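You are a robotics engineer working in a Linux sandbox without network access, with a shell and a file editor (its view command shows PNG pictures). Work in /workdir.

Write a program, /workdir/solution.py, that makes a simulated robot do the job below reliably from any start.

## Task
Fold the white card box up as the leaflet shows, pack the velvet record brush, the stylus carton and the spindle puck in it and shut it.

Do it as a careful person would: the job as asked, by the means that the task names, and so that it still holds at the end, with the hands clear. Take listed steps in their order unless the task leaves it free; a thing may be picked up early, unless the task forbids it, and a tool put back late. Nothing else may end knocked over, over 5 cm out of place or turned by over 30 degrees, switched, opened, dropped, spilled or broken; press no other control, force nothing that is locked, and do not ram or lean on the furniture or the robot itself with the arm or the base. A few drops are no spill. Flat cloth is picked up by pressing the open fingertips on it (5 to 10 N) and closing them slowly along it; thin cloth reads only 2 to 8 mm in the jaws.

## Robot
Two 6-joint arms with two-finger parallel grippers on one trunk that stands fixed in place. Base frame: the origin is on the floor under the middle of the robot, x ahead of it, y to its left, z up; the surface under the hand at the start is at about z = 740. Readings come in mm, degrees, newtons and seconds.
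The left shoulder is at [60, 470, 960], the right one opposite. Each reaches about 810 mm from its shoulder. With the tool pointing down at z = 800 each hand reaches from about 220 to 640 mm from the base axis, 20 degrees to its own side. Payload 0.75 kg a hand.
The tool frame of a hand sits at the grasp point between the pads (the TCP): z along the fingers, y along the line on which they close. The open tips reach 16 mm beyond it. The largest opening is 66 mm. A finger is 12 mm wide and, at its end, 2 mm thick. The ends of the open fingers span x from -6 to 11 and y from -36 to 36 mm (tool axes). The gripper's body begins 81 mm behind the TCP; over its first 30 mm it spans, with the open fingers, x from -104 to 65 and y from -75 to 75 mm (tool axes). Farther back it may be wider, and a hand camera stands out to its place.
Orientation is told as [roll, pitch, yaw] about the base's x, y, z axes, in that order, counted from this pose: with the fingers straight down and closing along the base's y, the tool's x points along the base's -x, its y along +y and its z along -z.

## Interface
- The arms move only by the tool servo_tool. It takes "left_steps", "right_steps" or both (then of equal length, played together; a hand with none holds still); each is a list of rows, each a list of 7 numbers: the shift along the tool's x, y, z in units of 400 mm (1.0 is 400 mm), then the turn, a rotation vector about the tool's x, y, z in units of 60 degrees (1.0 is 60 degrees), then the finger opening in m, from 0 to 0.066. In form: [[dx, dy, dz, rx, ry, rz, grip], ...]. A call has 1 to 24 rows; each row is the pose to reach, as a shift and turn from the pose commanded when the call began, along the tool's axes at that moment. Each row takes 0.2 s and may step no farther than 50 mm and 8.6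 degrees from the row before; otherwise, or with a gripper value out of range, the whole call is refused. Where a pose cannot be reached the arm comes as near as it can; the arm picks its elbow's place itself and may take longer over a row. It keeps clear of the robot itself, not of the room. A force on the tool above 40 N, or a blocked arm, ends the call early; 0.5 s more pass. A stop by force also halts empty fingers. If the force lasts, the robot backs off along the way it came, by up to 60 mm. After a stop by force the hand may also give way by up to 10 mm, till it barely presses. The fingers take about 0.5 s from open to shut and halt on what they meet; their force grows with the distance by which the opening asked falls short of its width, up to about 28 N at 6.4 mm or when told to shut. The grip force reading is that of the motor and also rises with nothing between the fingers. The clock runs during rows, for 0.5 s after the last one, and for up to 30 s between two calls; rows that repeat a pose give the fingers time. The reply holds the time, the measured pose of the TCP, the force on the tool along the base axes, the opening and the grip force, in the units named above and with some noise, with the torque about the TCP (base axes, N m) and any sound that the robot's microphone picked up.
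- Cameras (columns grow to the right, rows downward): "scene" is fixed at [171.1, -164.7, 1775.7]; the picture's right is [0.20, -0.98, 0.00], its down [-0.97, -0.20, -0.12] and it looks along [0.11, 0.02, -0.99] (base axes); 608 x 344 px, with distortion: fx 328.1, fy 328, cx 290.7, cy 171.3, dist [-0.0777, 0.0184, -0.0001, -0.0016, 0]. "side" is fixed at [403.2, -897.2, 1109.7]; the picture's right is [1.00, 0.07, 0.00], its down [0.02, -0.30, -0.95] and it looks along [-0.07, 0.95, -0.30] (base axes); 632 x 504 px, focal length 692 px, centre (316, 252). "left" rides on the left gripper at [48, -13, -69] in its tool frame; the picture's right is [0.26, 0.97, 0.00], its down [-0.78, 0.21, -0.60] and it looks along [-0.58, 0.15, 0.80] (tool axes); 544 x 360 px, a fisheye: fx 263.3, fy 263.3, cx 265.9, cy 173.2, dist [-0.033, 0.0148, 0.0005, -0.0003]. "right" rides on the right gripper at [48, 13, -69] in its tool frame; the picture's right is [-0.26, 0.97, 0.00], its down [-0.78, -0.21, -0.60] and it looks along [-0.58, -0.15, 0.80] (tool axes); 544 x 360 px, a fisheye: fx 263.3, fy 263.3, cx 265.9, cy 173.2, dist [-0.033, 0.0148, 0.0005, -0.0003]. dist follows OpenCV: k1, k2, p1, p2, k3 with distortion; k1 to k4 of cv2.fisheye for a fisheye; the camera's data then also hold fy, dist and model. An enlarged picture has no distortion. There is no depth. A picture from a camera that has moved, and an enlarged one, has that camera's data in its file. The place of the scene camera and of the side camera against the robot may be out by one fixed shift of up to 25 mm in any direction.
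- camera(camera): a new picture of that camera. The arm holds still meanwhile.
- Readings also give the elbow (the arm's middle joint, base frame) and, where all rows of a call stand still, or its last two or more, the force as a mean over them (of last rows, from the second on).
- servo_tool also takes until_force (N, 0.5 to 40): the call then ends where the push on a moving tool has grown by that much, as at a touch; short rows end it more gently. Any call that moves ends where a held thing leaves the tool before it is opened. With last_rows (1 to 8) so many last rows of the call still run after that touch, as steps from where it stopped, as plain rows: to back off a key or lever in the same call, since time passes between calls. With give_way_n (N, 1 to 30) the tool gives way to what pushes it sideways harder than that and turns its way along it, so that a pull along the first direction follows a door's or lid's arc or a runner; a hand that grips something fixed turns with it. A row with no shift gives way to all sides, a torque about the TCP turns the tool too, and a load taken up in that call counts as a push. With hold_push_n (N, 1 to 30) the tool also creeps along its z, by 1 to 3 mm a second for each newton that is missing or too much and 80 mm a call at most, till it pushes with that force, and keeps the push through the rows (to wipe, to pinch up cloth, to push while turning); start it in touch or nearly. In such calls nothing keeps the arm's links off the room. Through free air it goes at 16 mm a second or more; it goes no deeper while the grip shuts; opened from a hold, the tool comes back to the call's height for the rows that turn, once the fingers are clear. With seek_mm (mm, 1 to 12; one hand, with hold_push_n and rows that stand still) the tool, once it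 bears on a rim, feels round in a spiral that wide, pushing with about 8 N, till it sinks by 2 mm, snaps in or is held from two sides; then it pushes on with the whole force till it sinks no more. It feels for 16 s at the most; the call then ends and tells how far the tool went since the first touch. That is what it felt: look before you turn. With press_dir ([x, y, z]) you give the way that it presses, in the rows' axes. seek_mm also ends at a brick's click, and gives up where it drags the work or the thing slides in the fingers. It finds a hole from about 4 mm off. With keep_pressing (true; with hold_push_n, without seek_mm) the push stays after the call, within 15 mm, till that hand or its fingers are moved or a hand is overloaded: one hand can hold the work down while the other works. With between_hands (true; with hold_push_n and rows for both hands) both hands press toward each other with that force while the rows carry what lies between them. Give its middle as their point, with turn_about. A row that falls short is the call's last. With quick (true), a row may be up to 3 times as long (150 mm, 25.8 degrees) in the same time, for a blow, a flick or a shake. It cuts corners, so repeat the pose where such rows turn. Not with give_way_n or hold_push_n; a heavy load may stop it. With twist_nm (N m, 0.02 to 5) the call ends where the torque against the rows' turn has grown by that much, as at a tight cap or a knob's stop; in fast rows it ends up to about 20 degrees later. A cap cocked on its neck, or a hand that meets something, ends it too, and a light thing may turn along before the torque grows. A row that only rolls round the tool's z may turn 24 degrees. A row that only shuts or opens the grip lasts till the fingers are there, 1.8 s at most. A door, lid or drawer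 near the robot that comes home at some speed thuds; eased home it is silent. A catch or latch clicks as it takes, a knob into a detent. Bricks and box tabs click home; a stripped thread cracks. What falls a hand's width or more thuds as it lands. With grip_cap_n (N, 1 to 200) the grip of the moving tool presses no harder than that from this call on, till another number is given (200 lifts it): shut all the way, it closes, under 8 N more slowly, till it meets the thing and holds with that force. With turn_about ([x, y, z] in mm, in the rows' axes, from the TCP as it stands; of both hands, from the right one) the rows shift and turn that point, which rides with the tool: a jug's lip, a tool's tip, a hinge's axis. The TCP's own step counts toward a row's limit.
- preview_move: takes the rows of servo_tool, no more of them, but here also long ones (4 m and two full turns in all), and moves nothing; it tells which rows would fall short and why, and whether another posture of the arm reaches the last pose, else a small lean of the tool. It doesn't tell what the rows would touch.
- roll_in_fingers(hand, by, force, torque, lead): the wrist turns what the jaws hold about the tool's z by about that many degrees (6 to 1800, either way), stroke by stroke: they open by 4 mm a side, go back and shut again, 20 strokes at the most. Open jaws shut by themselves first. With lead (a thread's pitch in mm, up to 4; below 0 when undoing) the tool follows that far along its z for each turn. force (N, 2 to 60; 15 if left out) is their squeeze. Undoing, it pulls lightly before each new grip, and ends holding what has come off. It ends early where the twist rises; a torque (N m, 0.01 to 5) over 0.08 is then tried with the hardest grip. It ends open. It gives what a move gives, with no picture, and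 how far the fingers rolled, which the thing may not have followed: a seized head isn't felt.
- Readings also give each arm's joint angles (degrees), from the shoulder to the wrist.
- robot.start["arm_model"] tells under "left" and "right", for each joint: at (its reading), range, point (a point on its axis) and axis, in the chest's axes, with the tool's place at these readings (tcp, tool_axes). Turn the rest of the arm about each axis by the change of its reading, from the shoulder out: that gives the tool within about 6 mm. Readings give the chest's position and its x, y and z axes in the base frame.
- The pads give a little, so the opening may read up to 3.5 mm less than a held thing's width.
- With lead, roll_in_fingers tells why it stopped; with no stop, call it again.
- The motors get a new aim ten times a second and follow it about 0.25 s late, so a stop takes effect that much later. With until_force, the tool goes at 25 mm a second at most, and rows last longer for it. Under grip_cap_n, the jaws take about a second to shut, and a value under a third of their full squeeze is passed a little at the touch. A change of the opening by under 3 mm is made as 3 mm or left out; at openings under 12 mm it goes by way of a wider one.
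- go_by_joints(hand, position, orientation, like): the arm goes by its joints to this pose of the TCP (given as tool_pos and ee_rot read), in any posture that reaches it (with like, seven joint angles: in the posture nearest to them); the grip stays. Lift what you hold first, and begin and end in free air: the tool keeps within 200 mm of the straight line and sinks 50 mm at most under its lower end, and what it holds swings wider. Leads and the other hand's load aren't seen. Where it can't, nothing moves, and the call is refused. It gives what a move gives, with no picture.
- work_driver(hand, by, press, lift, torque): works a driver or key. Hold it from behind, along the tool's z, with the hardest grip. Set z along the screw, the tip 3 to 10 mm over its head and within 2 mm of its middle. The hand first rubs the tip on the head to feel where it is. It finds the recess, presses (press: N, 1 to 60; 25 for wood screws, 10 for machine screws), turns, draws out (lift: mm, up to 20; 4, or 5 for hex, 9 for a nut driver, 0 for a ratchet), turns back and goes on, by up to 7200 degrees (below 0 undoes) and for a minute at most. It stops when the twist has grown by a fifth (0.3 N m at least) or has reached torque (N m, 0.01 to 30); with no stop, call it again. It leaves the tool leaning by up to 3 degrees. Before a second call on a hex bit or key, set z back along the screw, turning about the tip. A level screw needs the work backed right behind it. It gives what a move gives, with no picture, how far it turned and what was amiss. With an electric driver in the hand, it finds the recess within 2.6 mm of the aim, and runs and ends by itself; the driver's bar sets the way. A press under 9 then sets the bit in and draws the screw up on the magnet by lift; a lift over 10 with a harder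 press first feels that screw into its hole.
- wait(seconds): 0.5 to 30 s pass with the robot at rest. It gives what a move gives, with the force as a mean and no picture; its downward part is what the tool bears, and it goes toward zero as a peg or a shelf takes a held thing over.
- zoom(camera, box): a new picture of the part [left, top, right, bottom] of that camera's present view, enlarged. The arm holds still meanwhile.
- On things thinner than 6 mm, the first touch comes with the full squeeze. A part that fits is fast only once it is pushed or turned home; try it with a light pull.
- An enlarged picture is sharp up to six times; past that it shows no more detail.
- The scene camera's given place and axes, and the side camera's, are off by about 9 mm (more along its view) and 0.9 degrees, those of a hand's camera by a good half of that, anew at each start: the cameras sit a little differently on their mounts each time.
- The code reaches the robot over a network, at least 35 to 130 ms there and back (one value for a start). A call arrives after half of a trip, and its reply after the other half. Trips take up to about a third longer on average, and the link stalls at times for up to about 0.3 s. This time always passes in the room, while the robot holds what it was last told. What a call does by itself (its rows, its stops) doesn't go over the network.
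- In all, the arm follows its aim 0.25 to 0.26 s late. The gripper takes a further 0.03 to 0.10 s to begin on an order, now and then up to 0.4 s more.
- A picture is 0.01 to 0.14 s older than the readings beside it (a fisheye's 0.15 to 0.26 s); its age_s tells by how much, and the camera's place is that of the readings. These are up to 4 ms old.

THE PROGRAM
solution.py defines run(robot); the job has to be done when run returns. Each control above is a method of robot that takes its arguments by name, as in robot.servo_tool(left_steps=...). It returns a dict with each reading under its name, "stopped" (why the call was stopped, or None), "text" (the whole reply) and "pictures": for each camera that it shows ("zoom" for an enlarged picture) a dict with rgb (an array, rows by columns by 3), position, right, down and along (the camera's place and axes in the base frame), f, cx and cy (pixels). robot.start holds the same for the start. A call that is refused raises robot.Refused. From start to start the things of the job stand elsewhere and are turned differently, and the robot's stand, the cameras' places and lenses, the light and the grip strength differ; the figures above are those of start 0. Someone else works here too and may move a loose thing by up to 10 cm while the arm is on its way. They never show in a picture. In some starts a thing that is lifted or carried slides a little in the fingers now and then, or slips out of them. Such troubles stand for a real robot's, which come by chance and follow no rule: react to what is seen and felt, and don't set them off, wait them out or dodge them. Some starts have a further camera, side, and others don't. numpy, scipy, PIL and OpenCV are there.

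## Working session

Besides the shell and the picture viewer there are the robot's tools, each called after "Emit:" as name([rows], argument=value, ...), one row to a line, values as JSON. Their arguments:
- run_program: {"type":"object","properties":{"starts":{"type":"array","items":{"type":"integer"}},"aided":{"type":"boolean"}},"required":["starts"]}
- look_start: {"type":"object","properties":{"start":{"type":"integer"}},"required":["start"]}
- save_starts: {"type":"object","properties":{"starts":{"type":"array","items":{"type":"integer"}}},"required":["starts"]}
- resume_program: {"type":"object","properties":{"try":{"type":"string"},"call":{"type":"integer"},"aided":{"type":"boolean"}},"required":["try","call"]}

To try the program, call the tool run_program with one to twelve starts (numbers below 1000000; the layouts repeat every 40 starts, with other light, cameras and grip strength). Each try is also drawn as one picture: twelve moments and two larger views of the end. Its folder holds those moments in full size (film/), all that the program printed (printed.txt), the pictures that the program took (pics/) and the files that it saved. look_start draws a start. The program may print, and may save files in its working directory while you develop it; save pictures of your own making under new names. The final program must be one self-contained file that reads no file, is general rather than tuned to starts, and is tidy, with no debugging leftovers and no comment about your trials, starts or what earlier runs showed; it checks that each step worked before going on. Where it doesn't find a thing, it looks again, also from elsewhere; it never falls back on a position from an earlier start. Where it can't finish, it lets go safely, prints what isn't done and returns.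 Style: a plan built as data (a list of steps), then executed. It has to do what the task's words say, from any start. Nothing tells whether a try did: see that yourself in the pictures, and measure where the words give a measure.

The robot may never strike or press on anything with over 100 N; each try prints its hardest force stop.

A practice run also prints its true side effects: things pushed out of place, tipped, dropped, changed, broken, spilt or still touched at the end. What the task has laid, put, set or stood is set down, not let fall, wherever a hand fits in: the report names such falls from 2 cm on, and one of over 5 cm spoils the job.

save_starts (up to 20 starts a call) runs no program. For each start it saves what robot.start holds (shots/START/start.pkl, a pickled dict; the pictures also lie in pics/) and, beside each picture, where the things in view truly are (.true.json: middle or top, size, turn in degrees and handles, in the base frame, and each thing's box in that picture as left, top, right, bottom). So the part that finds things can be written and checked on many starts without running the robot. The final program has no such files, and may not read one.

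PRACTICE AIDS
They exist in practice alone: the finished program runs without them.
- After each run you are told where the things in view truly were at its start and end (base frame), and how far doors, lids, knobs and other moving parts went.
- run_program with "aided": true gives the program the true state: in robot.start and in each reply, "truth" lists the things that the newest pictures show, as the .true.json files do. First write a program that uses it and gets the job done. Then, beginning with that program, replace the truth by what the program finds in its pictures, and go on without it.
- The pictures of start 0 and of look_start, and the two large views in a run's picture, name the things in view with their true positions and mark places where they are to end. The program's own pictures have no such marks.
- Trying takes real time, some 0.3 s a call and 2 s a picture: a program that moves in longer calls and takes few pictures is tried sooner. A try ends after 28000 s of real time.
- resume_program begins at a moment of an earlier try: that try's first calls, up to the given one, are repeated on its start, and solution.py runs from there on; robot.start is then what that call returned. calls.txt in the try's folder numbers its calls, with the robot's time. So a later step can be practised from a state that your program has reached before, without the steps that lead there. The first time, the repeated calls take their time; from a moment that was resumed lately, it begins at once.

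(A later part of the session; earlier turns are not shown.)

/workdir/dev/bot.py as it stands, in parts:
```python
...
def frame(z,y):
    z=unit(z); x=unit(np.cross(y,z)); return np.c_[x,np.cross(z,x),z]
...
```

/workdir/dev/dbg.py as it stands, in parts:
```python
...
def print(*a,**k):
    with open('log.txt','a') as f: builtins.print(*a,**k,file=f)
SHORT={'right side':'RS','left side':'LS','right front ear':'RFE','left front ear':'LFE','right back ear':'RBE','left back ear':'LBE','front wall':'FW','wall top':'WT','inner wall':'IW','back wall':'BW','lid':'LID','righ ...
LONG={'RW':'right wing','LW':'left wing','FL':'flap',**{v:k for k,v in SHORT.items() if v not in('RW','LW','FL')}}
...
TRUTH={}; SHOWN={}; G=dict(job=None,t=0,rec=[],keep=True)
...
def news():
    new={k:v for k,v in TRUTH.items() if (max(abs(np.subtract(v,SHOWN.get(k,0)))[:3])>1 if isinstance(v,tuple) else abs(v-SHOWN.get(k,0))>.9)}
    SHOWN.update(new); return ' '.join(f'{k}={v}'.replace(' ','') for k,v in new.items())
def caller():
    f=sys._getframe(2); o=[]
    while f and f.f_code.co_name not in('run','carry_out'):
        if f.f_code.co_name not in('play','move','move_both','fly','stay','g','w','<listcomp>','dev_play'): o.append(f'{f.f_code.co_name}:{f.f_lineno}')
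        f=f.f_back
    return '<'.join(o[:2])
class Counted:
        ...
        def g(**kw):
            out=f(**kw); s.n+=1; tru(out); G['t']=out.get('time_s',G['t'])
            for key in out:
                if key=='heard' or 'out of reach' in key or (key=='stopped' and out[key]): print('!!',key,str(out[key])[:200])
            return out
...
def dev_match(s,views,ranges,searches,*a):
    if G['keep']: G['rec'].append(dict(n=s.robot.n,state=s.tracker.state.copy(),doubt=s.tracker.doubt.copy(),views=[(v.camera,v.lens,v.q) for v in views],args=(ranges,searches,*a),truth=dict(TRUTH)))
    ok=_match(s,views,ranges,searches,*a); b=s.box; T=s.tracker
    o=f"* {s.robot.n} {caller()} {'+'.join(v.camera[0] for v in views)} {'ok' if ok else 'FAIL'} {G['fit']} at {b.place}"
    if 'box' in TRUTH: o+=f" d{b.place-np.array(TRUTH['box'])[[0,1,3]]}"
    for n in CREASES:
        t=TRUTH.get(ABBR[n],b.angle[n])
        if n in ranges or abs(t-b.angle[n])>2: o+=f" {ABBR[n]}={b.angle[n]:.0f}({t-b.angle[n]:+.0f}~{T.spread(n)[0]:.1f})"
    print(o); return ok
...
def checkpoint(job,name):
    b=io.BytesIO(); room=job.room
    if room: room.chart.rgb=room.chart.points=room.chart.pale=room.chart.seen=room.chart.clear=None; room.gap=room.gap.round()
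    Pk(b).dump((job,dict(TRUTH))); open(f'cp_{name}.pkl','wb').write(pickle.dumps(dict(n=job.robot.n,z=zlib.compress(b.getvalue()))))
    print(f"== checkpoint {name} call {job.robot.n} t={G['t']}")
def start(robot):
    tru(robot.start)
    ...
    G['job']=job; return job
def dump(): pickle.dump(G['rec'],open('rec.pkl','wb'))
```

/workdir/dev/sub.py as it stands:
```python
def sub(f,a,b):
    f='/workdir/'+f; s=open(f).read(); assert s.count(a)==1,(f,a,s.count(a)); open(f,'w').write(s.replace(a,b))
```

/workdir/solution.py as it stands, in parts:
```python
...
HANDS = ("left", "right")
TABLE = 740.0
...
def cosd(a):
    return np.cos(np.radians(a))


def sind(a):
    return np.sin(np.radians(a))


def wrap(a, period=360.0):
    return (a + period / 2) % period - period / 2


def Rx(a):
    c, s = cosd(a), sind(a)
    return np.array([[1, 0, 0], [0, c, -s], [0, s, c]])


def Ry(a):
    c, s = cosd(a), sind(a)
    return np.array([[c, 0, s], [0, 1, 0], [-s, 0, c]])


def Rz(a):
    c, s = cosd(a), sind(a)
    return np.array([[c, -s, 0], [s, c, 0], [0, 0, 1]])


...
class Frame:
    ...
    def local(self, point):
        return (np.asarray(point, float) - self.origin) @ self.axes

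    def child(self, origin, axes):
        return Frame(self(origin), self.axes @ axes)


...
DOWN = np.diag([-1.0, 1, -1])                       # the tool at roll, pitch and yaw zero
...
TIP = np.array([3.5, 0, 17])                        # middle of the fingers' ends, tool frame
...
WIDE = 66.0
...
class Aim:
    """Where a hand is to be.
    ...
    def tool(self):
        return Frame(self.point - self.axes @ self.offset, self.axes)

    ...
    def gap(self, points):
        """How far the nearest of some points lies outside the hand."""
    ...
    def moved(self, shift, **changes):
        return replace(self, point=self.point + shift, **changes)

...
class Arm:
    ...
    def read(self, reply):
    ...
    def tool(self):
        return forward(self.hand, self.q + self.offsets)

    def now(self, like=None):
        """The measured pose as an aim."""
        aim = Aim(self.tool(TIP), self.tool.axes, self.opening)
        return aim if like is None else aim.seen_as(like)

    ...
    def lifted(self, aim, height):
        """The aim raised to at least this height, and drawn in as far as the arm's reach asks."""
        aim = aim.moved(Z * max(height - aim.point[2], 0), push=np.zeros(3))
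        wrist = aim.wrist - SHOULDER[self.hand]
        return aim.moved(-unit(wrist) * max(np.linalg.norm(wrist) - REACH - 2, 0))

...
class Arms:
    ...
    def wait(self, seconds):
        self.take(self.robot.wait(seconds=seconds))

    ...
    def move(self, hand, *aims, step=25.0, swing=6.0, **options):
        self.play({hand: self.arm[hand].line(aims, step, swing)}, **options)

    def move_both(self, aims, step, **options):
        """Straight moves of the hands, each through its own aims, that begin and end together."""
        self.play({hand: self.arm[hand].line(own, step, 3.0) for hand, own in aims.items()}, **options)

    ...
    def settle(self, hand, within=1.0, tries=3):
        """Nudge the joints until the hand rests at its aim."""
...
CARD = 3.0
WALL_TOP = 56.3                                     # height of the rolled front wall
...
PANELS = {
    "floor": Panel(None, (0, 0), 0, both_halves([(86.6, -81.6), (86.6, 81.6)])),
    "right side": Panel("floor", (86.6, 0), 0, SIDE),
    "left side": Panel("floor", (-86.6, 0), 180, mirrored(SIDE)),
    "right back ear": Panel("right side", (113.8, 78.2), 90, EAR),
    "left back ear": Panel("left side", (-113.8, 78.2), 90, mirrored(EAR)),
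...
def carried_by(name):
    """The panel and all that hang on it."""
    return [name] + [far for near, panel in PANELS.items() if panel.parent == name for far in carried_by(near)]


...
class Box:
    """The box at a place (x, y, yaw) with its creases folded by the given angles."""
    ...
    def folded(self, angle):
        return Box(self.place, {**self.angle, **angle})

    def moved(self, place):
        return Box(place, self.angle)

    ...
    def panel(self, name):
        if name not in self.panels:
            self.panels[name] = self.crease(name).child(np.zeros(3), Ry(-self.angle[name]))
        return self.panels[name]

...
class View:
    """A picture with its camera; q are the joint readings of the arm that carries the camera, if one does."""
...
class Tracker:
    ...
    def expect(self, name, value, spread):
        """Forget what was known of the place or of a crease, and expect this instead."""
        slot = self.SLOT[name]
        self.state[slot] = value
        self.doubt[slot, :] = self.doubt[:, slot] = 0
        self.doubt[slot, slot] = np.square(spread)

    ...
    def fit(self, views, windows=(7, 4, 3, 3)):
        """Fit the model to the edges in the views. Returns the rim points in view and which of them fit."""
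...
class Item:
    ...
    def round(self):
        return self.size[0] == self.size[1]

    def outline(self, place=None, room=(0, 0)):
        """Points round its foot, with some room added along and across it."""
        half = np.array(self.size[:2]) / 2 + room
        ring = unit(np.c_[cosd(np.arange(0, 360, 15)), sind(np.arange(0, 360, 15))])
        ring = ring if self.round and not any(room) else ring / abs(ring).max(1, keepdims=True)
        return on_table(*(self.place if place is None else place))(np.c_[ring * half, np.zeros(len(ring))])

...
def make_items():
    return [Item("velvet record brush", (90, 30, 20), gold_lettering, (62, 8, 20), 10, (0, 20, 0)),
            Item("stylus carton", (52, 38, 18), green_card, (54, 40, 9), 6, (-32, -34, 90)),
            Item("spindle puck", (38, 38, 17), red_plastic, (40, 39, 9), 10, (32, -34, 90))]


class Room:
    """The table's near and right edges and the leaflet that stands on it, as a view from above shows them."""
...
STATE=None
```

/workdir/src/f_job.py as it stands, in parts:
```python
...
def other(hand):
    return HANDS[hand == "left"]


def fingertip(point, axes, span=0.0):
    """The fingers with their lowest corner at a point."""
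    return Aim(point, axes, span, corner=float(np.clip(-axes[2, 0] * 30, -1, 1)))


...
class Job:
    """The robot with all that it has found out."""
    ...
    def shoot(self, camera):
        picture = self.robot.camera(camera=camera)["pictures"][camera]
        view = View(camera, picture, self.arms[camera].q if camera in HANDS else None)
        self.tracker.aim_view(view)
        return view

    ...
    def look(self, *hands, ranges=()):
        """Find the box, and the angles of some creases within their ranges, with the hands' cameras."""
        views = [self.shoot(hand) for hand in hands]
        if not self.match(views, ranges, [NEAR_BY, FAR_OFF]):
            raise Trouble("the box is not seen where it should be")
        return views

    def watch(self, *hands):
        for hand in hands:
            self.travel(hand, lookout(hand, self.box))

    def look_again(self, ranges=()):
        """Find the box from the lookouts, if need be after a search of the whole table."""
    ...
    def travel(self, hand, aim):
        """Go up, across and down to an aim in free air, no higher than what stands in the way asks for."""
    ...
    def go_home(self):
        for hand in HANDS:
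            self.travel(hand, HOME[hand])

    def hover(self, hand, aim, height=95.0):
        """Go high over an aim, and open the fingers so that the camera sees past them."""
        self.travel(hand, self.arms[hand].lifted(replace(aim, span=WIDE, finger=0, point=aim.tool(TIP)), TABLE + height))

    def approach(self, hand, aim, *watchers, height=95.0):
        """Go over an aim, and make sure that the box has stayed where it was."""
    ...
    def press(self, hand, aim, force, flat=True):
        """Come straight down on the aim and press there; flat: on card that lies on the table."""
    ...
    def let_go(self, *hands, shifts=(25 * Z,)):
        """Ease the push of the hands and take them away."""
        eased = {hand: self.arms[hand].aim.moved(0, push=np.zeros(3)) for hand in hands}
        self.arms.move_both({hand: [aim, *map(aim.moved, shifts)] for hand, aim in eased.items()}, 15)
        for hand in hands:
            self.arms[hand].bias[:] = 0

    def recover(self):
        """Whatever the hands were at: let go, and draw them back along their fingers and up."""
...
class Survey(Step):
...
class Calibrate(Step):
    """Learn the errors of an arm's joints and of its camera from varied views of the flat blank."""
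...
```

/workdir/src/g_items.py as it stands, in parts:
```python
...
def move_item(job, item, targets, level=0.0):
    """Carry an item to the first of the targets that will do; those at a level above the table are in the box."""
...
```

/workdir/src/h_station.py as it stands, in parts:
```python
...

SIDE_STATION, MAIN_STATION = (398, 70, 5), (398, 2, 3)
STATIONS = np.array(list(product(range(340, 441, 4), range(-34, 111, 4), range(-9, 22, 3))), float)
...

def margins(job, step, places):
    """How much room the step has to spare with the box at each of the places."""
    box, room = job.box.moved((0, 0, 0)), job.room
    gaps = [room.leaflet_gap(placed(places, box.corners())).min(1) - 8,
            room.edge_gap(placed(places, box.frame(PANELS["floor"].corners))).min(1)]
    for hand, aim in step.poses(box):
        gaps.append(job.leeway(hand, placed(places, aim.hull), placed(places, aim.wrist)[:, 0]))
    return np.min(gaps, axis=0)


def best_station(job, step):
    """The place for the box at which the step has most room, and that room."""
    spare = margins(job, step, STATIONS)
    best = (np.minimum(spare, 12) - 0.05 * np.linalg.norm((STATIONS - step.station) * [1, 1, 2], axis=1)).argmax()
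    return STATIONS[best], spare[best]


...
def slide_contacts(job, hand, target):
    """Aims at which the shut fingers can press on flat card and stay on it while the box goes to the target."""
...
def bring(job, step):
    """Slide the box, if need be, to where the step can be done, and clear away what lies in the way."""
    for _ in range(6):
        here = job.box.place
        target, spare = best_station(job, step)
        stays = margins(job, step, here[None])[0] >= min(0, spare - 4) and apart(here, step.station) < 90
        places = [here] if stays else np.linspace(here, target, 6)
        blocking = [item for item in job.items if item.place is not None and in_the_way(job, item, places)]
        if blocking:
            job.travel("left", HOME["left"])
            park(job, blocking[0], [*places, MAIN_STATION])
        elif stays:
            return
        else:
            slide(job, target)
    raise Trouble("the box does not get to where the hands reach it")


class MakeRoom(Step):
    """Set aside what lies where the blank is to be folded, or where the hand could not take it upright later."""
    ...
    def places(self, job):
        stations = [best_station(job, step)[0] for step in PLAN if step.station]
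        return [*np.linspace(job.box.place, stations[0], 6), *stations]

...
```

```bash
cd /workdir && python3 - <<'E'
import sys; sys.path.insert(0,'dev'); from sub import sub
sub('src/f_job.py','''        self.travel(hand, self.arms[hand].lifted(replace(aim, span=WIDE, finger=0, point=aim.tool(TIP)), TABLE + height))
''','''        self.travel(hand, self.arms[hand].lifted(Aim(aim.tool(TIP), aim.axes, WIDE), TABLE + height))
''')
E
cat > src/i_fold.py <<'E'


# ---------------------------------------------------------------- folding with one hand

SET_SHARE = 0.63                    # how much of a further bend a crease keeps
PRESS = 20.0


def rim_in_hand(length, angle, inset, roll):
    """Where a panel's rim lies from the inner finger's end: across the jaws and up along them."""
    rim = np.array([length * cosd(angle) + inset, length * sind(angle) - CARD / 2])
    return rim @ [cosd(roll), sind(roll)], rim @ [-sind(roll), cosd(roll)]


def span_at(length, angle, inset, roll):
    """The span at which the outer finger holds a panel at this angle."""
    if angle - roll > 90:
        return (CARD / 2 * (1 + cosd(angle)) + inset * sind(angle)) / sind(angle - roll)
    across, up = rim_in_hand(length, angle, inset, roll)
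    return across + CARD / 2 * sind(angle - roll) - 0.07 * max(up, 0)


@dataclass
class Pinch(Step):
    """Fold a panel up stroke by stroke, far beyond the angle at which it is to rest.

    The inner finger holds the card down beside the crease. The outer one sticks to the panel's rim
    and takes it along while the hand rolls over the inner finger's end.
    """
    name: str
    rest: float                     # the least angle at which it is to rest
    bend: float                     # how far a stroke bends it at the most
    squeeze: float = None           # how far a last squeeze bends it, where the strokes are not enough
    flip: int = 1
    along: float = 0.0
    station: tuple = MAIN_STATION
    hand = "left"
    inset = 40.0

    @property
    def title(self):
        return f"fold the {self.name}"

    @property
    def length(self):
        return PANELS[self.name].length

    @property
    def ranges(self):
        return [{self.name: (0, 104)}] + [{ear: (-44, 8)} for ear in carried_by(self.name)[1:]]

    def angle(self, box):
        return max(box.angle[self.name], 0)

    def aim(self, crease, inset, z, roll, span, **rest):
        axes = crease.axes @ Ry(-roll) @ Rz(-90 * self.flip) @ DOWN
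        return Aim(crease(-inset, self.along, z), axes, span, -self.flip, **rest)

    def poses(self, box):
        crease, deepest = box.crease(self.name), min(self.inset + 4, 44)
        return [(self.hand, self.aim(crease, inset, z, roll, WIDE))
                for inset, z, roll in ((4, 1.5, -2.7), (4, 60, 0), (4, 1.5, 30), (deepest, 1.5, 45 * (deepest > 10)))]

    def done(self, job):
        return self.angle(job.box) >= self.rest

    def do(self, job):
        hand, more = self.hand, 0.0
        job.watch(other(hand))
        for _ in range(9):
            job.approach(hand, self.aim(job.box.crease(self.name), min(self.inset, 20), 0, 0, WIDE), other(hand))
            if self.squeeze and self.angle(job.box) > 68:
                last = self.press_over(job, min(self.squeeze + more, self.squeeze + 6))
            else:
                last = self.stroke(job, self.bend + more) and not self.squeeze
            job.hover(hand, job.arms[hand].aim)
            job.look(*HANDS, ranges=self.ranges)
            if self.done(job):
                return
            more += last * min((self.rest + 2 - self.angle(job.box)) / SET_SHARE, 8)

    def set_on(self, job, deepest, roll):
        """Set the open hand astride the panel and press. Returns the crease as the hand has found it, and the inset."""
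        angle, crease = self.angle(job.box), Box(job.box.place).crease(self.name)
        inset = min(WIDE - self.length * cosd(angle) - CARD / 2 * sind(angle) - 4.3, deepest)
        job.press(self.hand, self.aim(crease, inset, CARD / 2, roll, WIDE), PRESS)
        u, along, z = crease.local(job.arms[self.hand].aim.point)
        return crease.child((0, along - self.along, z), np.eye(3)), -u

    def come_off(self, job, crease, inset, roll, span):
        z = 1.2 * sind(roll)
        opening = [self.aim(crease, inset, z, roll, s, push=-PRESS * Z) for s in np.arange(span + 6, WIDE + 6, 6).clip(0, WIDE)]
        job.arms.move(self.hand, *opening, self.aim(crease, inset, z, roll, WIDE), self.aim(crease, inset, z + 4, roll - 6, WIDE),
                      self.aim(crease, inset - 2, z + 8, 0, WIDE), grip_cap_n=200)
        job.arms[self.hand].bias[:] = 0

    def stroke(self, job, goal):
        """Returns whether the stroke was to reach the goal."""
        arms, hand, length, start = job.arms, self.hand, self.length, self.angle(job.box)
        first, last, cap, short = (-2.7, 30, 10, 8) if start < 8 else (0, 45, 7, 5)
        crease, inset = self.set_on(job, self.inset, first)
        push, up = crease.axes @ [-2, 0, -PRESS], rim_in_hand(length, start, inset, first)[1]
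        path = []
        for roll in np.linspace(first, last, int((last - first) / 2.9) + 1):
            angle = roll + np.degrees(np.arcsin(min((up + inset * sind(roll) + CARD / 2 * cosd(roll)) / length, 0.9999)))
            span = span_at(length, angle, inset, roll)
            path.append(self.aim(crease, inset, 1.2 * sind(roll), roll, span, grip=span - short,
                                 push=push - 0.7 * cap * sind(roll) * Z))
            if angle > goal:
                break
        arms.move(hand, path[0], rest=3, grip_cap_n=cap)
        arms.move(hand, *path[1:], rest=3)
        if start > 30 and 125 < goal > angle:
            spans = np.linspace(span, span_at(length, goal, inset, roll), int(span / 5) + 2)[1:]
            arms.move(hand, *(self.aim(crease, inset, 1.2 * sind(roll), roll, s, grip=s - 4, push=push) for s in spans),
                      rest=13, grip_cap_n=16)
            angle, span = goal, spans[-1]
        self.come_off(job, crease, inset, roll, span)
        return angle >= goal

    def press_over(self, job, goal):
        """Lean the outer finger on the upright panel and squeeze it down."""
        arms, hand = job.arms, self.hand
        crease, inset = self.set_on(job, 44, 0)

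        def rolled(span, inward=2):
            return self.aim(crease, inset, 1.2 * sind(45), 45, span, push=crease.axes @ [-inward, 0, -PRESS])

        half_way, span = (span_at(self.length, angle, inset, 45) for angle in (136, goal))
        arms.move(hand, rolled(WIDE), swing=4)
        arms.move(hand, *map(rolled, np.linspace(WIDE, half_way, 8)[1:]), rest=2)
        arms.move(hand, rolled(span, 4), rest=2, grip_cap_n=20)
        arms.wait(10)
        self.come_off(job, crease, inset, 45, span)
        return True


@dataclass
class Curl(Pinch):
    """Bend the front wall's far end up a little, so that a finger gets under it."""
    hand = "right"
    inset = 3.5
    ranges = [{"wall top": (0, 15), "inner wall": (0, 18)}]

    def angle(self, box):
        return max(box.angle["wall top"] + box.angle["inner wall"], 0)


# ---------------------------------------------------------------- folding with both hands

def hold_down(job, hand, where, force=16.0, flat=True):
    """Keep the box still with a fingertip at the aim that where(box) gives."""
    job.approach(hand, where(job.box), other(hand), height=120)
    job.press(hand, where(job.box), force, flat)


@dataclass
class Ear(Step):
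    """Turn an ear in while the other hand holds the card down: first swept round, then squeezed against its side."""
    name: str
    rest: float                     # the least angle at which it is to rest
    bend: float
    station = MAIN_STATION

    def __post_init__(self):
        self.title, self.ranges = f"turn the {self.name} in", [{self.name: (-44, 104)}]
        self.sx, self.sy = np.sign(PANELS[self.name].crease)
        self.hand = "left" if self.sy > 0 else "right"

    def holder(self, box):
        y, heading = (-115, 80) if self.sy > 0 else (45, -80)
        return fingertip(box.frame(0, y, CARD), box.frame.axes @ Rz(heading) @ Ry(-22) @ DOWN)

    def aim(self, box, angle, finger, radius=38.0, span=WIDE, squeezing=False):
        """The inner (1) or the outer finger (-1) on the ear's outside; squeezing, the outer one backs the side wall."""
        x, y = 87 - radius * sind(angle) + 1.5 * cosd(angle), 78.2 + radius * cosd(angle) + 1.5 * sind(angle)
        axes = box.frame.axes @ Rx(-20 * self.sy) @ Rz(90 * self.sy) @ DOWN
        return Aim(box.frame(self.sx * x, self.sy * y, 11), axes, span - x * squeezing, finger * self.sx * self.sy, 1)

    def poses(self, box):
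        aims = [self.aim(box, -53, -1, 50), self.aim(box, 95, -1), self.aim(box, 20, 1, 42), self.aim(box, 125, 1),
                self.aim(box, self.bend, 1, span=88.5, squeezing=True)]
        return [(self.hand, aim) for aim in aims] + [(other(self.hand), self.holder(box))]

    def done(self, job):
        return job.box.angle[self.name] >= self.rest

    def do(self, job):
        hand, bend = self.hand, self.bend
        job.watch(hand)
        hold_down(job, other(hand), self.holder)
        job.approach(hand, self.aim(job.box, 0, -1))
        for _ in range(5):
            squeezed = job.box.angle[self.name] > 35
            if squeezed:
                self.squeeze(job, bend)
            else:
                self.sweep(job)
            job.hover(hand, job.arms[hand].aim)
            job.look(hand, ranges=self.ranges)
            if self.done(job):
                break
            bend = min(bend + squeezed * (self.rest + 3 - job.box.angle[self.name]) / SET_SHARE, 170)
        job.let_go(other(hand))

    def sweep(self, job):
        box, start = job.box, min(job.box.angle[self.name], 0)
        job.travel(self.hand, self.aim(box, start - 22, -1, 50))
        job.arms.move(self.hand, *(self.aim(box, angle, -1) for angle in np.linspace(start, 95, 7)), step=8)
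        job.arms.move(self.hand, *(self.aim(box, angle, -1) for angle in (70, 45, 22)), step=12)

    def squeeze(self, job, bend):
        arms, hand, box, start = job.arms, self.hand, job.box, job.box.angle[self.name]

        def between(angle, side):
            return self.aim(box, angle, 1, span=side, squeezing=True)

        job.travel(hand, self.aim(box, start - 27, 1, 42))
        arms.settle(hand, 1.5)
        arms.move(hand, *(self.aim(box, angle, 1) for angle in np.linspace(start, 125, 5)), step=8)
        arms.move(hand, *(between(125, side) for side in np.linspace(114, 90, 4)))
        arms.move(hand, *(between(angle, 88.5) for angle in np.linspace(125, bend, 6)[1:]), step=4, rest=10, grip_cap_n=14)
        arms.move(hand, *(between(angle, 90) for angle in (145, 130, 115, 100)),
                  self.aim(box, 85, 1), self.aim(box, 66, 1), step=10, grip_cap_n=200)


class FrontWall(Step):
    """Raise the front wall, roll its far end over the ears and squeeze it home until the tabs click."""

    title = "roll the front wall over the ears"
    station = MAIN_STATION
    ranges = [{"front wall": (0, 96)}, {"wall top": (0, 90), "inner wall": (0, 105)}]
    RISE = [(30, 32, 28), (50, 40, 18), (70, 45, 8), (84, 48, 0)]       # wall, curl of its end, lean of the finger
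    ROLL = [(-52, 84, 56, 50), (-46, 74, 56, 65), (-42, 64, 56, 80), (-41, 54, 56, 95),
            (-42, 44, 52, 110), (-46, 33, 42, 125), (-51, 24, 34, 140)]  # inner finger's y and z, span, curl

    @staticmethod
    def holder(box):
        return fingertip(box.frame(0, 40, CARD), box.frame.axes @ Rx(-32) @ DOWN)

    @staticmethod
    def shovel(box, wall, curl, lean):
        """The shut fingers behind the wall's curled end, 10 mm past its rim."""
        end, face = box.folded({"front wall": wall, "wall top": 0.3 * curl, "inner wall": 0.7 * curl}).panel("inner wall"), 115 - lean
        if wall + curl < face:
            point = end(52, 0, -CARD / 2) + box.frame.axes @ [0, 10 * cosd(face) - 1.3, -10 * sind(face)]
        else:
            point = end(42, 0, -CARD / 2) - 1.3 * box.frame.axes[:, 1]
        return Aim(np.maximum(point, [-np.inf, -np.inf, TABLE + 3]), box.frame.axes @ Rx(lean) @ DOWN, finger=1)

    @staticmethod
    def astride(box, y, z, span, lean=0, finger=1, **rest):
        return Aim(box.frame(0, y, z), box.frame.axes @ Rx(lean) @ DOWN, span, finger, **rest)

    def poses(self, box):
        aims = [self.shovel(box, 0, 10, 40).moved(-25 * Y), self.astride(box, -41, 54, 56), self.astride(box, -62, 14, 21, -6)]
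        return [("right", aim) for aim in aims] + [("left", self.holder(box))]

    def done(self, job):
        angle = job.box.angle
        return angle["front wall"] > 83 and angle["wall top"] + angle["inner wall"] > 168

    def do(self, job):
        job.watch("right")
        hold_down(job, "left", self.holder)
        job.look("right")
        self.lift(job)
        self.roll_over(job)
        job.let_go("left")
        job.watch(*HANDS)
        job.look(*HANDS, ranges=[{"front wall": (40, 96)}, {"wall top": (30, 90), "inner wall": (30, 105)}])

    def lift(self, job):
        arms, box = job.arms, job.box
        curl = box.angle["wall top"] + box.angle["inner wall"]
        under = self.shovel(box, box.angle["front wall"], curl, 40)
        job.travel("right", under.moved(box.frame.axes @ [0, -12, 3]))
        arms.settle("right")
        rise = [(3, curl + 12, 40), (15, curl + 17, 35), *self.RISE]
        arms.move("right", under, *(self.shovel(box, *stage) for stage in rise), step=6)

    def roll_over(self, job):
        arms, box = job.arms, job.box
        y, z = box.frame.local(arms["right"].aim.point)[1:]
        arms.move("right", *(self.astride(box, y, z, span) for span in np.linspace(0, 56, 10)[1:]))
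        arms.move("right", *(self.astride(box, y, z, span, push=box.frame.axes @ [0, 3 * cosd(curl) * (curl < 120), -3 * sind(curl)])
                             for y, z, span, curl in self.ROLL), step=4)
        arms.move("right", self.astride(box, -56, 17, 28, -2), self.astride(box, -62, 14, 21, -6), step=4)
        arms.heard = ""
        arms.move("right", self.astride(box, -83.3, 15, 17, -6, -1, grip=0), rest=3, grip_cap_n=200)
        for lean in (6, -6) * 3:
            if arms.heard.count("click") < 2:
                arms.move("right", self.astride(box, -83.3, 15, arms["right"].opening, lean, -1, grip=0), swing=3, rest=2)
        arms.move("right", self.astride(box, -90, 15, 30, 0, -1), rest=3)
        arms.move("right", arms["right"].aim.moved(80 * Z))
E
cat > src/j_lid.py <<'E'


# ---------------------------------------------------------------- the back wall and the lid

LID_RANGES = [{"back wall": (0, 96)}, {"lid": (0, 100)}]


def hook(box):
    """The right hand hooked over the front wall's top, where it keeps the box from sliding or tipping."""
    return Aim(box.frame(0, -76, WALL_TOP), box.frame.axes @ Rx(48) @ DOWN, 14, 1)


def unhook(job):
    axes = job.box.frame.axes
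    job.let_go("right", shifts=(axes @ [0, -10, 8], axes @ [0, -55, 20]))


def lid_point(box, wall, lid, radius, x=0.0):
    """Where a finger's end lies on the lid's outside, at some radius from its crease."""
    return box.folded({"back wall": wall, "lid": lid}).panel("lid")(radius, -x, -CARD / 2) + 1.2 * box.frame.axes[:, 1]


def behind_lid(box, wall, lid, radius, lean=48, span=0.0):
    """The left hand behind the lid: under its far end as long as that lies flatter than the finger's back."""
    face, length = 115 - lean, PANELS["lid"].length
    point = lid_point(box, wall, lid, radius)
    if wall + lid < face:
        point = lid_point(box, wall, lid, length) - (length - radius) * box.frame.axes @ [0, cosd(face), sind(face)]
    return Aim(np.maximum(point, [-np.inf, -np.inf, TABLE + 4]), box.frame.axes @ Rx(-lean) @ DOWN, span, -1)


class BackWall(Step):
    """Bend the back wall and the lid up from behind. Let go, they sink half way back and leave the box open."""

    title = "fold the back wall and the lid up"
    station = MAIN_STATION
    ranges = LID_RANGES
    RISE = [(6, 24, 129), (13, 30, 130), (22, 36, 131), (34, 42, 132), (40, 46, 132), (38, 48, 80), (38, 48, 25)]
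    PUSH = [(50, 44, 25), (62, 42, 25), (76, 42, 25), (91, 44, 25)]     # back wall, lid, radius of the finger

    def poses(self, box):
        aims = [behind_lid(box, 0, 0, 154).moved(25 * Y), behind_lid(box, *self.PUSH[-1])]
        return [("left", aim) for aim in aims] + [("right", hook(box))] + Shut().poses(box)

    def done(self, job):
        return job.box.angle["back wall"] > 30

    def do(self, job):
        arms = job.arms
        job.watch("left")
        hold_down(job, "right", hook, 12, flat=False)
        job.look("left")
        if job.box.angle["back wall"] + job.box.angle["lid"] < 9:
            self.lift_end(job)
            job.watch("left")
            job.look("left", ranges=[{"back wall": (0, 9), "lid": (0, 27)}])
        box = job.box
        back = box.frame.axes[:, 1]
        under = behind_lid(box, box.angle["back wall"], box.angle["lid"], 127)
        job.travel("left", under.moved(30 * back))
        rise = [stage for stage in self.RISE if stage[0] > box.angle["back wall"]]
        arms.move("left", under, *(behind_lid(box, *stage) for stage in rise), step=10)
        arms.move("left", *(behind_lid(box, *stage) for stage in self.PUSH), step=8, rest=10)
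        arms.move("left", *(behind_lid(box, wall, lid, 25) for wall, lid in ((75, 35), (60, 30), (47, 25))), step=10)
        arms.move("left", arms["left"].aim.moved(110 * back + 10 * Z))
        unhook(job)
        job.watch(*HANDS)
        job.look(*HANDS, ranges=self.ranges)

    @staticmethod
    def lift_end(job):
        arms, box = job.arms, job.box
        back, under = box.frame.axes[:, 1], behind_lid(box, 0, 0, 154)
        job.travel("left", under.moved(24 * back))
        arms.settle("left")
        arms.move("left", under.moved(14 * back), under.moved(2 * back), step=4)
        arms.move("left", *(behind_lid(box, 0, lid, 154) for lid in (5, 10, 20, 30, 42)), behind_lid(box, 6, 48, 154), step=8)
        arms.move("left", *(behind_lid(box, 0, lid, 154) for lid in (42, 30, 20)),
                  behind_lid(box, 0, 20, 154).moved(25 * back), step=10)


@dataclass
class Pack(Step):
    index: int
    station = MAIN_STATION

    @property
    def title(self):
        return f"pack the {make_items()[self.index].name}"

    def poses(self, box):
        return Shut().poses(box)

    def done(self, job):
        item = job.items[self.index]
        return item.place is not None and (abs(job.box.frame.local(item.outline())[:, :2]) < [82, 76]).all()

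    def do(self, job):
        item = job.items[self.index]
        job.watch(*HANDS)
        job.look(*HANDS)
        box = job.box
        shifts = sorted(product(range(-12, 13, 6), repeat=2), key=np.linalg.norm)
        targets = [(*box.frame(*np.add(item.berth[:2], shift), 0)[:2], box.place[2] + item.berth[2]) for shift in shifts]
        move_item(job, item, targets, CARD)


class Shut(Step):
    """The left hand brings the lid over, the right one bends the flap in behind the front wall."""

    title = "shut the lid"
    station = MAIN_STATION
    ranges = LID_RANGES
    TUCK = [(22, 70, 2), (22, 85, 3), (22, 100, 3.5), (21, 112, 4), (17, 110, 4), (13.5, 106, 4)]   # gape, flap, push

    @staticmethod
    def on_flap(box, gape, flap, push=0.0):
        point = box.folded({"back wall": 90, "lid": 90 - gape, "flap": flap}).panel("flap")(30, 0, -CARD / 2)
        axes = box.frame.axes
        return Aim(point - 1.2 * axes[:, 1], axes @ Rx(35) @ DOWN, finger=1,
                   push=push * axes @ [0, sind(flap - gape), -cosd(flap - gape)])

    @staticmethod
    def flush(box):
        """One finger on the front wall's top, the other on the lid."""
        return Aim(box.frame(0, -78, WALL_TOP), box.frame.axes @ DOWN, 20, -1)

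    @staticmethod
    def gape(box):
        return 180 - box.angle["back wall"] - box.angle["lid"]

    def poses(self, box):
        left = [behind_lid(box, wall, lid, 48, 42, 60) for wall, lid in ((41, 28), (90, 63))]
        right = [hook(box), self.on_flap(box, 22, 55), self.flush(box), Aim(box.frame(0, 0, 70), DOWN, 30)]
        return [("left", aim) for aim in left] + [("right", aim) for aim in right]

    def done(self, job):
        return abs(self.gape(job.box)) < 4 and job.box.angle["back wall"] > 82

    def do(self, job):
        job.watch(*HANDS)
        job.look(*HANDS)
        if self.gape(job.box) > 14:
            self.bring_over(job)
            self.tuck(job)
            job.watch(*HANDS)
            job.look(*HANDS, ranges=self.ranges)
        if 1.5 < self.gape(job.box) <= 14:
            job.press("right", self.flush(job.box), 10, flat=False)
            job.let_go("right")
            job.watch("right")
            job.look(*HANDS, ranges=[{"back wall": (80, 95), "lid": (70, 100)}])

    @staticmethod
    def bring_over(job):
        arms = job.arms
        hold_down(job, "right", hook, 12, flat=False)
        job.look("left")
        box = job.box

        def behind(wall, lid):
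            return replace(behind_lid(box, wall, lid, 48, 42, 60), point=lid_point(box, wall, lid, 48))

        touch = behind(box.angle["back wall"], box.angle["lid"])
        job.travel("left", touch.moved(box.frame.axes @ [0, 110, 10]))
        arms.move("left", touch, step=12)
        stages = [(wall, max(lid, box.angle["lid"] + 5)) for wall, lid in ((60, 28), (75, 32), (89, 40), (90, 48), (90, 55))]
        arms.move("left", *(behind(*stage) for stage in stages), step=6)
        unhook(job)
        arms.move("left", behind(90, 63), step=4)
        job.tracker.expect("back wall", 89, 3)
        job.tracker.expect("lid", 63, 5)
        job.watch("right")
        job.look("right", ranges=[{"lid": (45, 80)}, {"flap": (35, 75)}])

    def tuck(self, job):
        arms, box = job.arms, job.box
        tip = arms["left"].now(arms["left"].aim).point
        radius, x = box.panel("lid").local(tip)[0] + 1, box.frame.local(tip)[0]
        y, z = box.frame.local(lid_point(box, 90, 69, radius))[1:]
        span = np.hypot(83.3 - y, z - 42)

        def on_lid(gape, ahead=0.0, down=2.0, play=0.0):
            """One finger on the lid, the other behind the back wall."""
            point = lid_point(box, 90, 90 - gape, radius, x)
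            lean = np.degrees(np.arccos(min((83.3 + play - box.frame.local(point)[1]) / span, 1)))
            return Aim(point, box.frame.axes @ Rx(-lean) @ DOWN, span, -1, push=box.frame.axes @ [0, -ahead, -down])

        arms.move("left", on_lid(21), step=3, swing=2)
        job.look("right", ranges=[{"lid": (55, 82)}])
        box = job.box
        back = box.frame.axes[:, 1]
        touch = self.on_flap(box, self.gape(box), box.angle["flap"])
        job.travel("right", touch.moved(-25 * back + 5 * Z))
        arms.settle("right")
        arms.move("right", touch, step=5)
        for gape, flap, push in self.TUCK:
            arms.move_both({"left": [on_lid(gape, push, 2 + 0.6 * push)], "right": [self.on_flap(box, gape, flap, push)]}, 4, rest=2)
        off = self.on_flap(box, *self.TUCK[-1][:2]).moved(-14 * back + 2 * Z)
        arms.move_both({"left": [on_lid(12, 1, 5)], "right": [off]}, 4, rest=2)
        arms.move("right", off.moved(-30 * back + 30 * Z))
        for gape, down in ((8, 6), (4, 8), (1, 8)):
            arms.move("left", on_lid(gape, 1, down, 1.5), step=4, swing=2)
        arms.move("left", arms["left"].aim.moved(6 * Z + 2 * back, push=np.zeros(3)), step=2)
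        arms.move("left", arms["left"].aim.moved(60 * Z + 30 * back), step=10)
E
cat > src/k_plan.py <<'E'


# ---------------------------------------------------------------- the plan

PLAN = [
    Survey(),
    Calibrate("left"),
    Calibrate("right"),
    MakeRoom(),
    Pinch("right side", rest=86, bend=138, squeeze=158, along=45, station=SIDE_STATION),
    Pinch("left side", rest=86, bend=138, squeeze=158, flip=-1, along=-45, station=SIDE_STATION),
    Ear("right front ear", rest=82, bend=158),
    Ear("left front ear", rest=82, bend=158),
    Ear("right back ear", rest=91, bend=167),
    Ear("left back ear", rest=91, bend=167),
    Curl("inner wall", rest=6, bend=60, flip=-1, along=-5),
    FrontWall(),
    Pinch("right wing", rest=86, bend=165, squeeze=165),
    Pinch("left wing", rest=86, bend=165, squeeze=165, flip=-1),
    Pinch("flap", rest=50, bend=103),
    BackWall(),
    Pack(0),
    Pack(1),
    Pack(2),
    Shut(),
]
TRIES = 4


def carry_out(job, step):
    """Try a step until it is seen to be done. After a try that fails, let go and find the box again."""
    for attempt in range(TRIES):
        try:
            if attempt:
                job.recover()
                if len(job.calibrated) == len(HANDS):
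                    job.look_again(step.ranges)
            if not step.done(job):
                if step.station:
                    bring(job, step)
                step.do(job)
            if step.done(job):
                return True
        except (Trouble, job.robot.Refused) as trouble:
            print(f"While trying to {step.title}: {trouble}")
    return False


def run(robot):
    job = Job(robot)
    job.recover()
    for number, step in enumerate(PLAN):
        if not carry_out(job, step):
            print("Not done: " + "; ".join(later.title for later in PLAN[number:]) + ".")
            break
    else:
        print("The box is folded, packed and shut.")
    with suppress(Trouble, robot.Refused):
        job.recover()
        job.go_home()
E
cat > dev/go.py <<'E'
import traceback
def run(robot):
    job=start(robot); first=G.get('first',0)
    try:
        if STATE is None: job.recover()
        for i,step in enumerate(PLAN):
            if i<getattr(job,'next',0): continue
            if i>LAST: break
            print(f'#### {i} {step.title} call {job.robot.n} t={G["t"]}')
            ok=carry_out(job,step)
            if not ok: print('#### FAILED',i); break
            job.next=i+1; checkpoint(job,str(i))
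        else:
            job.recover(); job.go_home(); job.arms.wait(5); job.shoot('scene'); print('#### ALL DONE',news(),TRUTH)
    except Exception: print(traceback.format_exc()[-1500:])
    finally: dump()
E
python3 - <<'E'
import sys; sys.path.insert(0,'/workdir/dev'); from sub import sub
sub('dev/dbg.py',"if n in ranges or abs","if any(n in g for g in ranges) or abs")
sub('dev/dbg.py',"""    b=io.BytesIO(); room=job.room
    if room: room.chart.rgb=room.chart.points=room.chart.pale=room.chart.seen=room.chart.clear=None; room.gap=room.gap.round()
""","""    b=io.BytesIO(); room=job.room
    if room: room.chart.rgb=room.chart.points=room.chart.pale=room.chart.seen=None; room.gap=room.gap.round()
""")
sub('dev/dbg.py',"""    print(f"== checkpoint {name} call {job.robot.n} t={G['t']}")
""","")
sub('dev/dbg.py',"def dump()","""_notice=notice
def notice(job,item,view,*a):
    ok=_notice(job,item,view,*a); t=TRUTH.get(item.name.split()[-1]); p=item.place
    print(f"+ {job.robot.n} {caller()} {view.camera[0]} {item.name.split()[-1]}",(p,item.level,t and np.r_[p[:2]-t[:2],wrap(p[2]-t[3],180)]) if ok else 'not seen'); return ok
_best=best_station
_slide=slide
def slide(job,target): print('> slide',job.box.place,'->',target); _slide(job,target)
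_cg=choose_grip
def choose_grip(*a):
    t=time.time(); g,tg=_cg(*a); print('> grip',g.item.name,g.turned,g.roll,g.pitch,g.item.place,'->',tg,f'{time.time()-t:.1f}s'); return g,tg
def dump()""")
E
cat > mk.sh <<'E'
#!/bin/bash
# usage: [CP=runs/NNN*/cp_x.pkl] [LAST=5] mk.sh go  -> dev build
cd /workdir; cat src/*.py dev/dbg.py $(for n in "$@"; do echo dev/$n.py; done) > solution.py
echo "LAST=${LAST:-99}" >> solution.py
if [ -n "$CP" ]; then f=$(ls $CP | tail -1); echo "STATE='$(base64 -w0 $f)'" >> solution.py; python3 -c "import pickle;print('$f call',pickle.load(open('$f','rb'))['n'])"; else echo "STATE=None" >> solution.py; fi
python3 -m py_compile solution.py
E
cat > dev/t8.py <<'E'
exec(open('dev/off.py').read())
class R: start=pickle.load(open('shots/8/start.pkl','rb'))
for s in (9,11,5,1):
    rec=pickle.load(open(f'runs/055_start{s}/rec.pkl','rb')); job=Job(R); job.tracker.state=rec[-1]['state']; job.tracker.doubt=rec[-1]['doubt']
    v=View(*[r for r in rec if r['views'][0][0]=='scene'][-1]['views'][0]); job.tracker.fit([v],(12,7,4,3)); job.room=Room(v,job.box)
    t=time.time(); print(s,job.box.place,[ (tuple(map(int,best_station(job,st)[0])),int(best_station(job,st)[1])) for st in PLAN[4:17] if st.station],time.time()-t)
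    tg=best_station(job,PLAN[4])[0]; t=time.time(); print({h:len(slide_contacts(job,h,tg)) for h in HANDS},time.time()-t)
E
python3 dev/t8.py; LAST=4 ./mk.sh go
```

```text
9 [267.93  13.14  -0.59] [((396, 70, 6), 24), ((420, 70, 9), 12), ((396, 2, 3), 33), ((396, 2, 3), 16), ((396, 2, 3), 33), ((400, 2, 0), 12), ((396, 2, 3), 33), ((396, 2, 3), 33), ((396, 2, 3), 18), ((408, -14, 0), 11), ((396, 2, 3), 33), ((396, 2, 3), 12), ((396, 2, 3), 12)] 2.237769603729248
{'left': 11, 'right': 5} 0.03774738311767578
11 [414.95 201.34  19.08] [((396, 70, 6), 16), ((416, 70, 3), 12), ((396, 2, 3), 20), ((396, 2, 3), 16), ((396, 2, 3), 20), ((400, 2, 0), 12), ((396, 2, 3), 20), ((396, 2, 3), 20), ((396, 2, 3), 20), ((408, 2, 0), 12), ((396, 2, 3), 20), ((396, 2, 3), 12), ((396, 2, 3), 12)] 2.224686622619629
{'left': 22, 'right': 3} 0.03043985366821289
5 [407.88  73.04 -20.7 ] [((396, 70, 6), 25), ((416, 70, 3), 12), ((396, 2, 3), 48), ((396, 2, 3), 16), ((396, 2, 3), 63), ((400, 2, 0), 12), ((396, 2, 3), 64), ((396, 2, 3), 54), ((396, 2, 3), 68), ((408, 2, 0), 12), ((396, 2, 3), 68), ((396, 2, 3), 12), ((396, 2, 3), 12)] 2.180290460586548
{'left': 23, 'right': 13} 0.02873063087463379
1 [457.63 255.4   33.92] [((396, 70, 6), 25), ((416, 70, 3), 12), ((396, 2, 3), 48), ((396, 2, 3), 16), ((396, 2, 3), 63), ((400, 2, 0), 12), ((396, 2, 3), 63), ((396, 2, 3), 54), ((396, 2, 3), 65), ((408, 2, 0), 12), ((396, 2, 3), 65), ((396, 2, 3), 12), ((396, 2, 3), 12)] 2.0586812496185303
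{'left': 23, 'right': 0} 0.03050518035888672
```

```bash
cd /workdir && python3 - <<'E'
import sys; sys.path.insert(0,'dev'); from sub import sub
sub('src/h_station.py','''def margins(job, step, places):
    """How much room the step has to spare with the box at each of the places."""
''','''def margins(job, steps, places):
    """How much room some steps have to spare with the box at each of the places."""
''')
sub('src/h_station.py','''    for hand, aim in step.poses(box):
''','''    for hand, aim in (pose for step in steps for pose in step.poses(box)):
''')
sub('src/h_station.py','''    """The place for the box at which the step has most room, and that room."""
    spare = margins(job, step, STATIONS)
    best = (np.minimum(spare, 12) - 0.05 * np.linalg.norm((STATIONS - step.station) * [1, 1, 2], axis=1)).argmax()
    return STATIONS[best], spare[best]
''','''    """The place for the box at which the step has most room, if it can be with the next ones too, and that room."""
    spare = margins(job, [step], STATIONS)
    good = np.flatnonzero(spare >= min(spare.max() - 2, 7))
    ahead = margins(job, [later for later in PLAN[PLAN.index(step):] if later.station == step.station], STATIONS[good])
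    off = np.linalg.norm((STATIONS[good] - step.station) * [1, 1, 2], axis=1)
    best = good[(np.minimum(spare[good], 12) + np.clip(ahead, -5, 10) - 0.1 * off).argmax()]
    return STATIONS[best], spare[best]
''')
sub('src/h_station.py','margins(job, step, here[None])','margins(job, [step], here[None])')
sub('src/h_station.py','''        stations = [best_station(job, step)[0] for step in PLAN if step.station]
''','''        stations = [best_station(job, next(step for step in PLAN if step.station == station))[0]
                    for station in (SIDE_STATION, MAIN_STATION)]
''')
sub('src/h_station.py','(398, 70, 5), (398, 2, 3)','(408, 70, 3), (400, 2, 2)')
E
python3 dev/t8.py; LAST=4 ./mk.sh go
```

```text
9 [267.93  13.14  -0.59] [((416, 62, 12), 11), ((420, 70, 9), 12), ((400, 2, 0), 17), ((400, 2, 0), 12), ((400, 2, 0), 17), ((400, 2, 0), 12), ((400, 2, 0), 17), ((400, 2, 0), 17), ((368, -34, -9), 11), ((408, -14, 0), 11), ((400, 2, 3), 29), ((396, 2, 3), 12), ((396, 2, 3), 12)] 7.031696557998657
{'left': 11, 'right': 4} 0.038974761962890625
11 [414.95 201.34  19.08] [((416, 78, 6), 13), ((416, 70, 3), 12), ((408, -6, 0), 36), ((408, -6, 0), 20), ((400, 2, -3), 24), ((400, 2, -3), 20), ((400, 2, -3), 24), ((400, 2, -3), 24), ((400, 2, -3), 24), ((400, 2, -3), 15), ((400, 2, 3), 24), ((396, 2, 3), 12), ((396, 2, 3), 12)] 6.235090017318726
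{'left': 22, 'right': 3} 0.03314065933227539
5 [407.88  73.04 -20.7 ] [((416, 78, 6), 13), ((416, 70, 3), 12), ((408, -6, 0), 52), ((408, -6, 0), 20), ((400, 2, -3), 44), ((400, 2, -3), 20), ((400, 2, -3), 65), ((400, 2, -3), 55), ((400, 2, -3), 62), ((400, 2, -3), 15), ((400, 2, 3), 72), ((396, 2, 3), 12), ((396, 2, 3), 12)] 9.306199550628662
{'left': 23, 'right': 13} 0.031266212463378906
1 [457.63 255.4   33.92] [((416, 78, 6), 13), ((416, 70, 3), 12), ((408, -6, 0), 52), ((408, -6, 0), 20), ((400, 2, -3), 44), ((400, 2, -3), 20), ((400, 2, -3), 64), ((400, 2, -3), 55), ((400, 2, -3), 63), ((400, 2, -3), 15), ((400, 2, 3), 69), ((396, 2, 3), 12), ((396, 2, 3), 12)] 7.847395896911621
{'left': 23, 'right': 0} 0.026906728744506836
```

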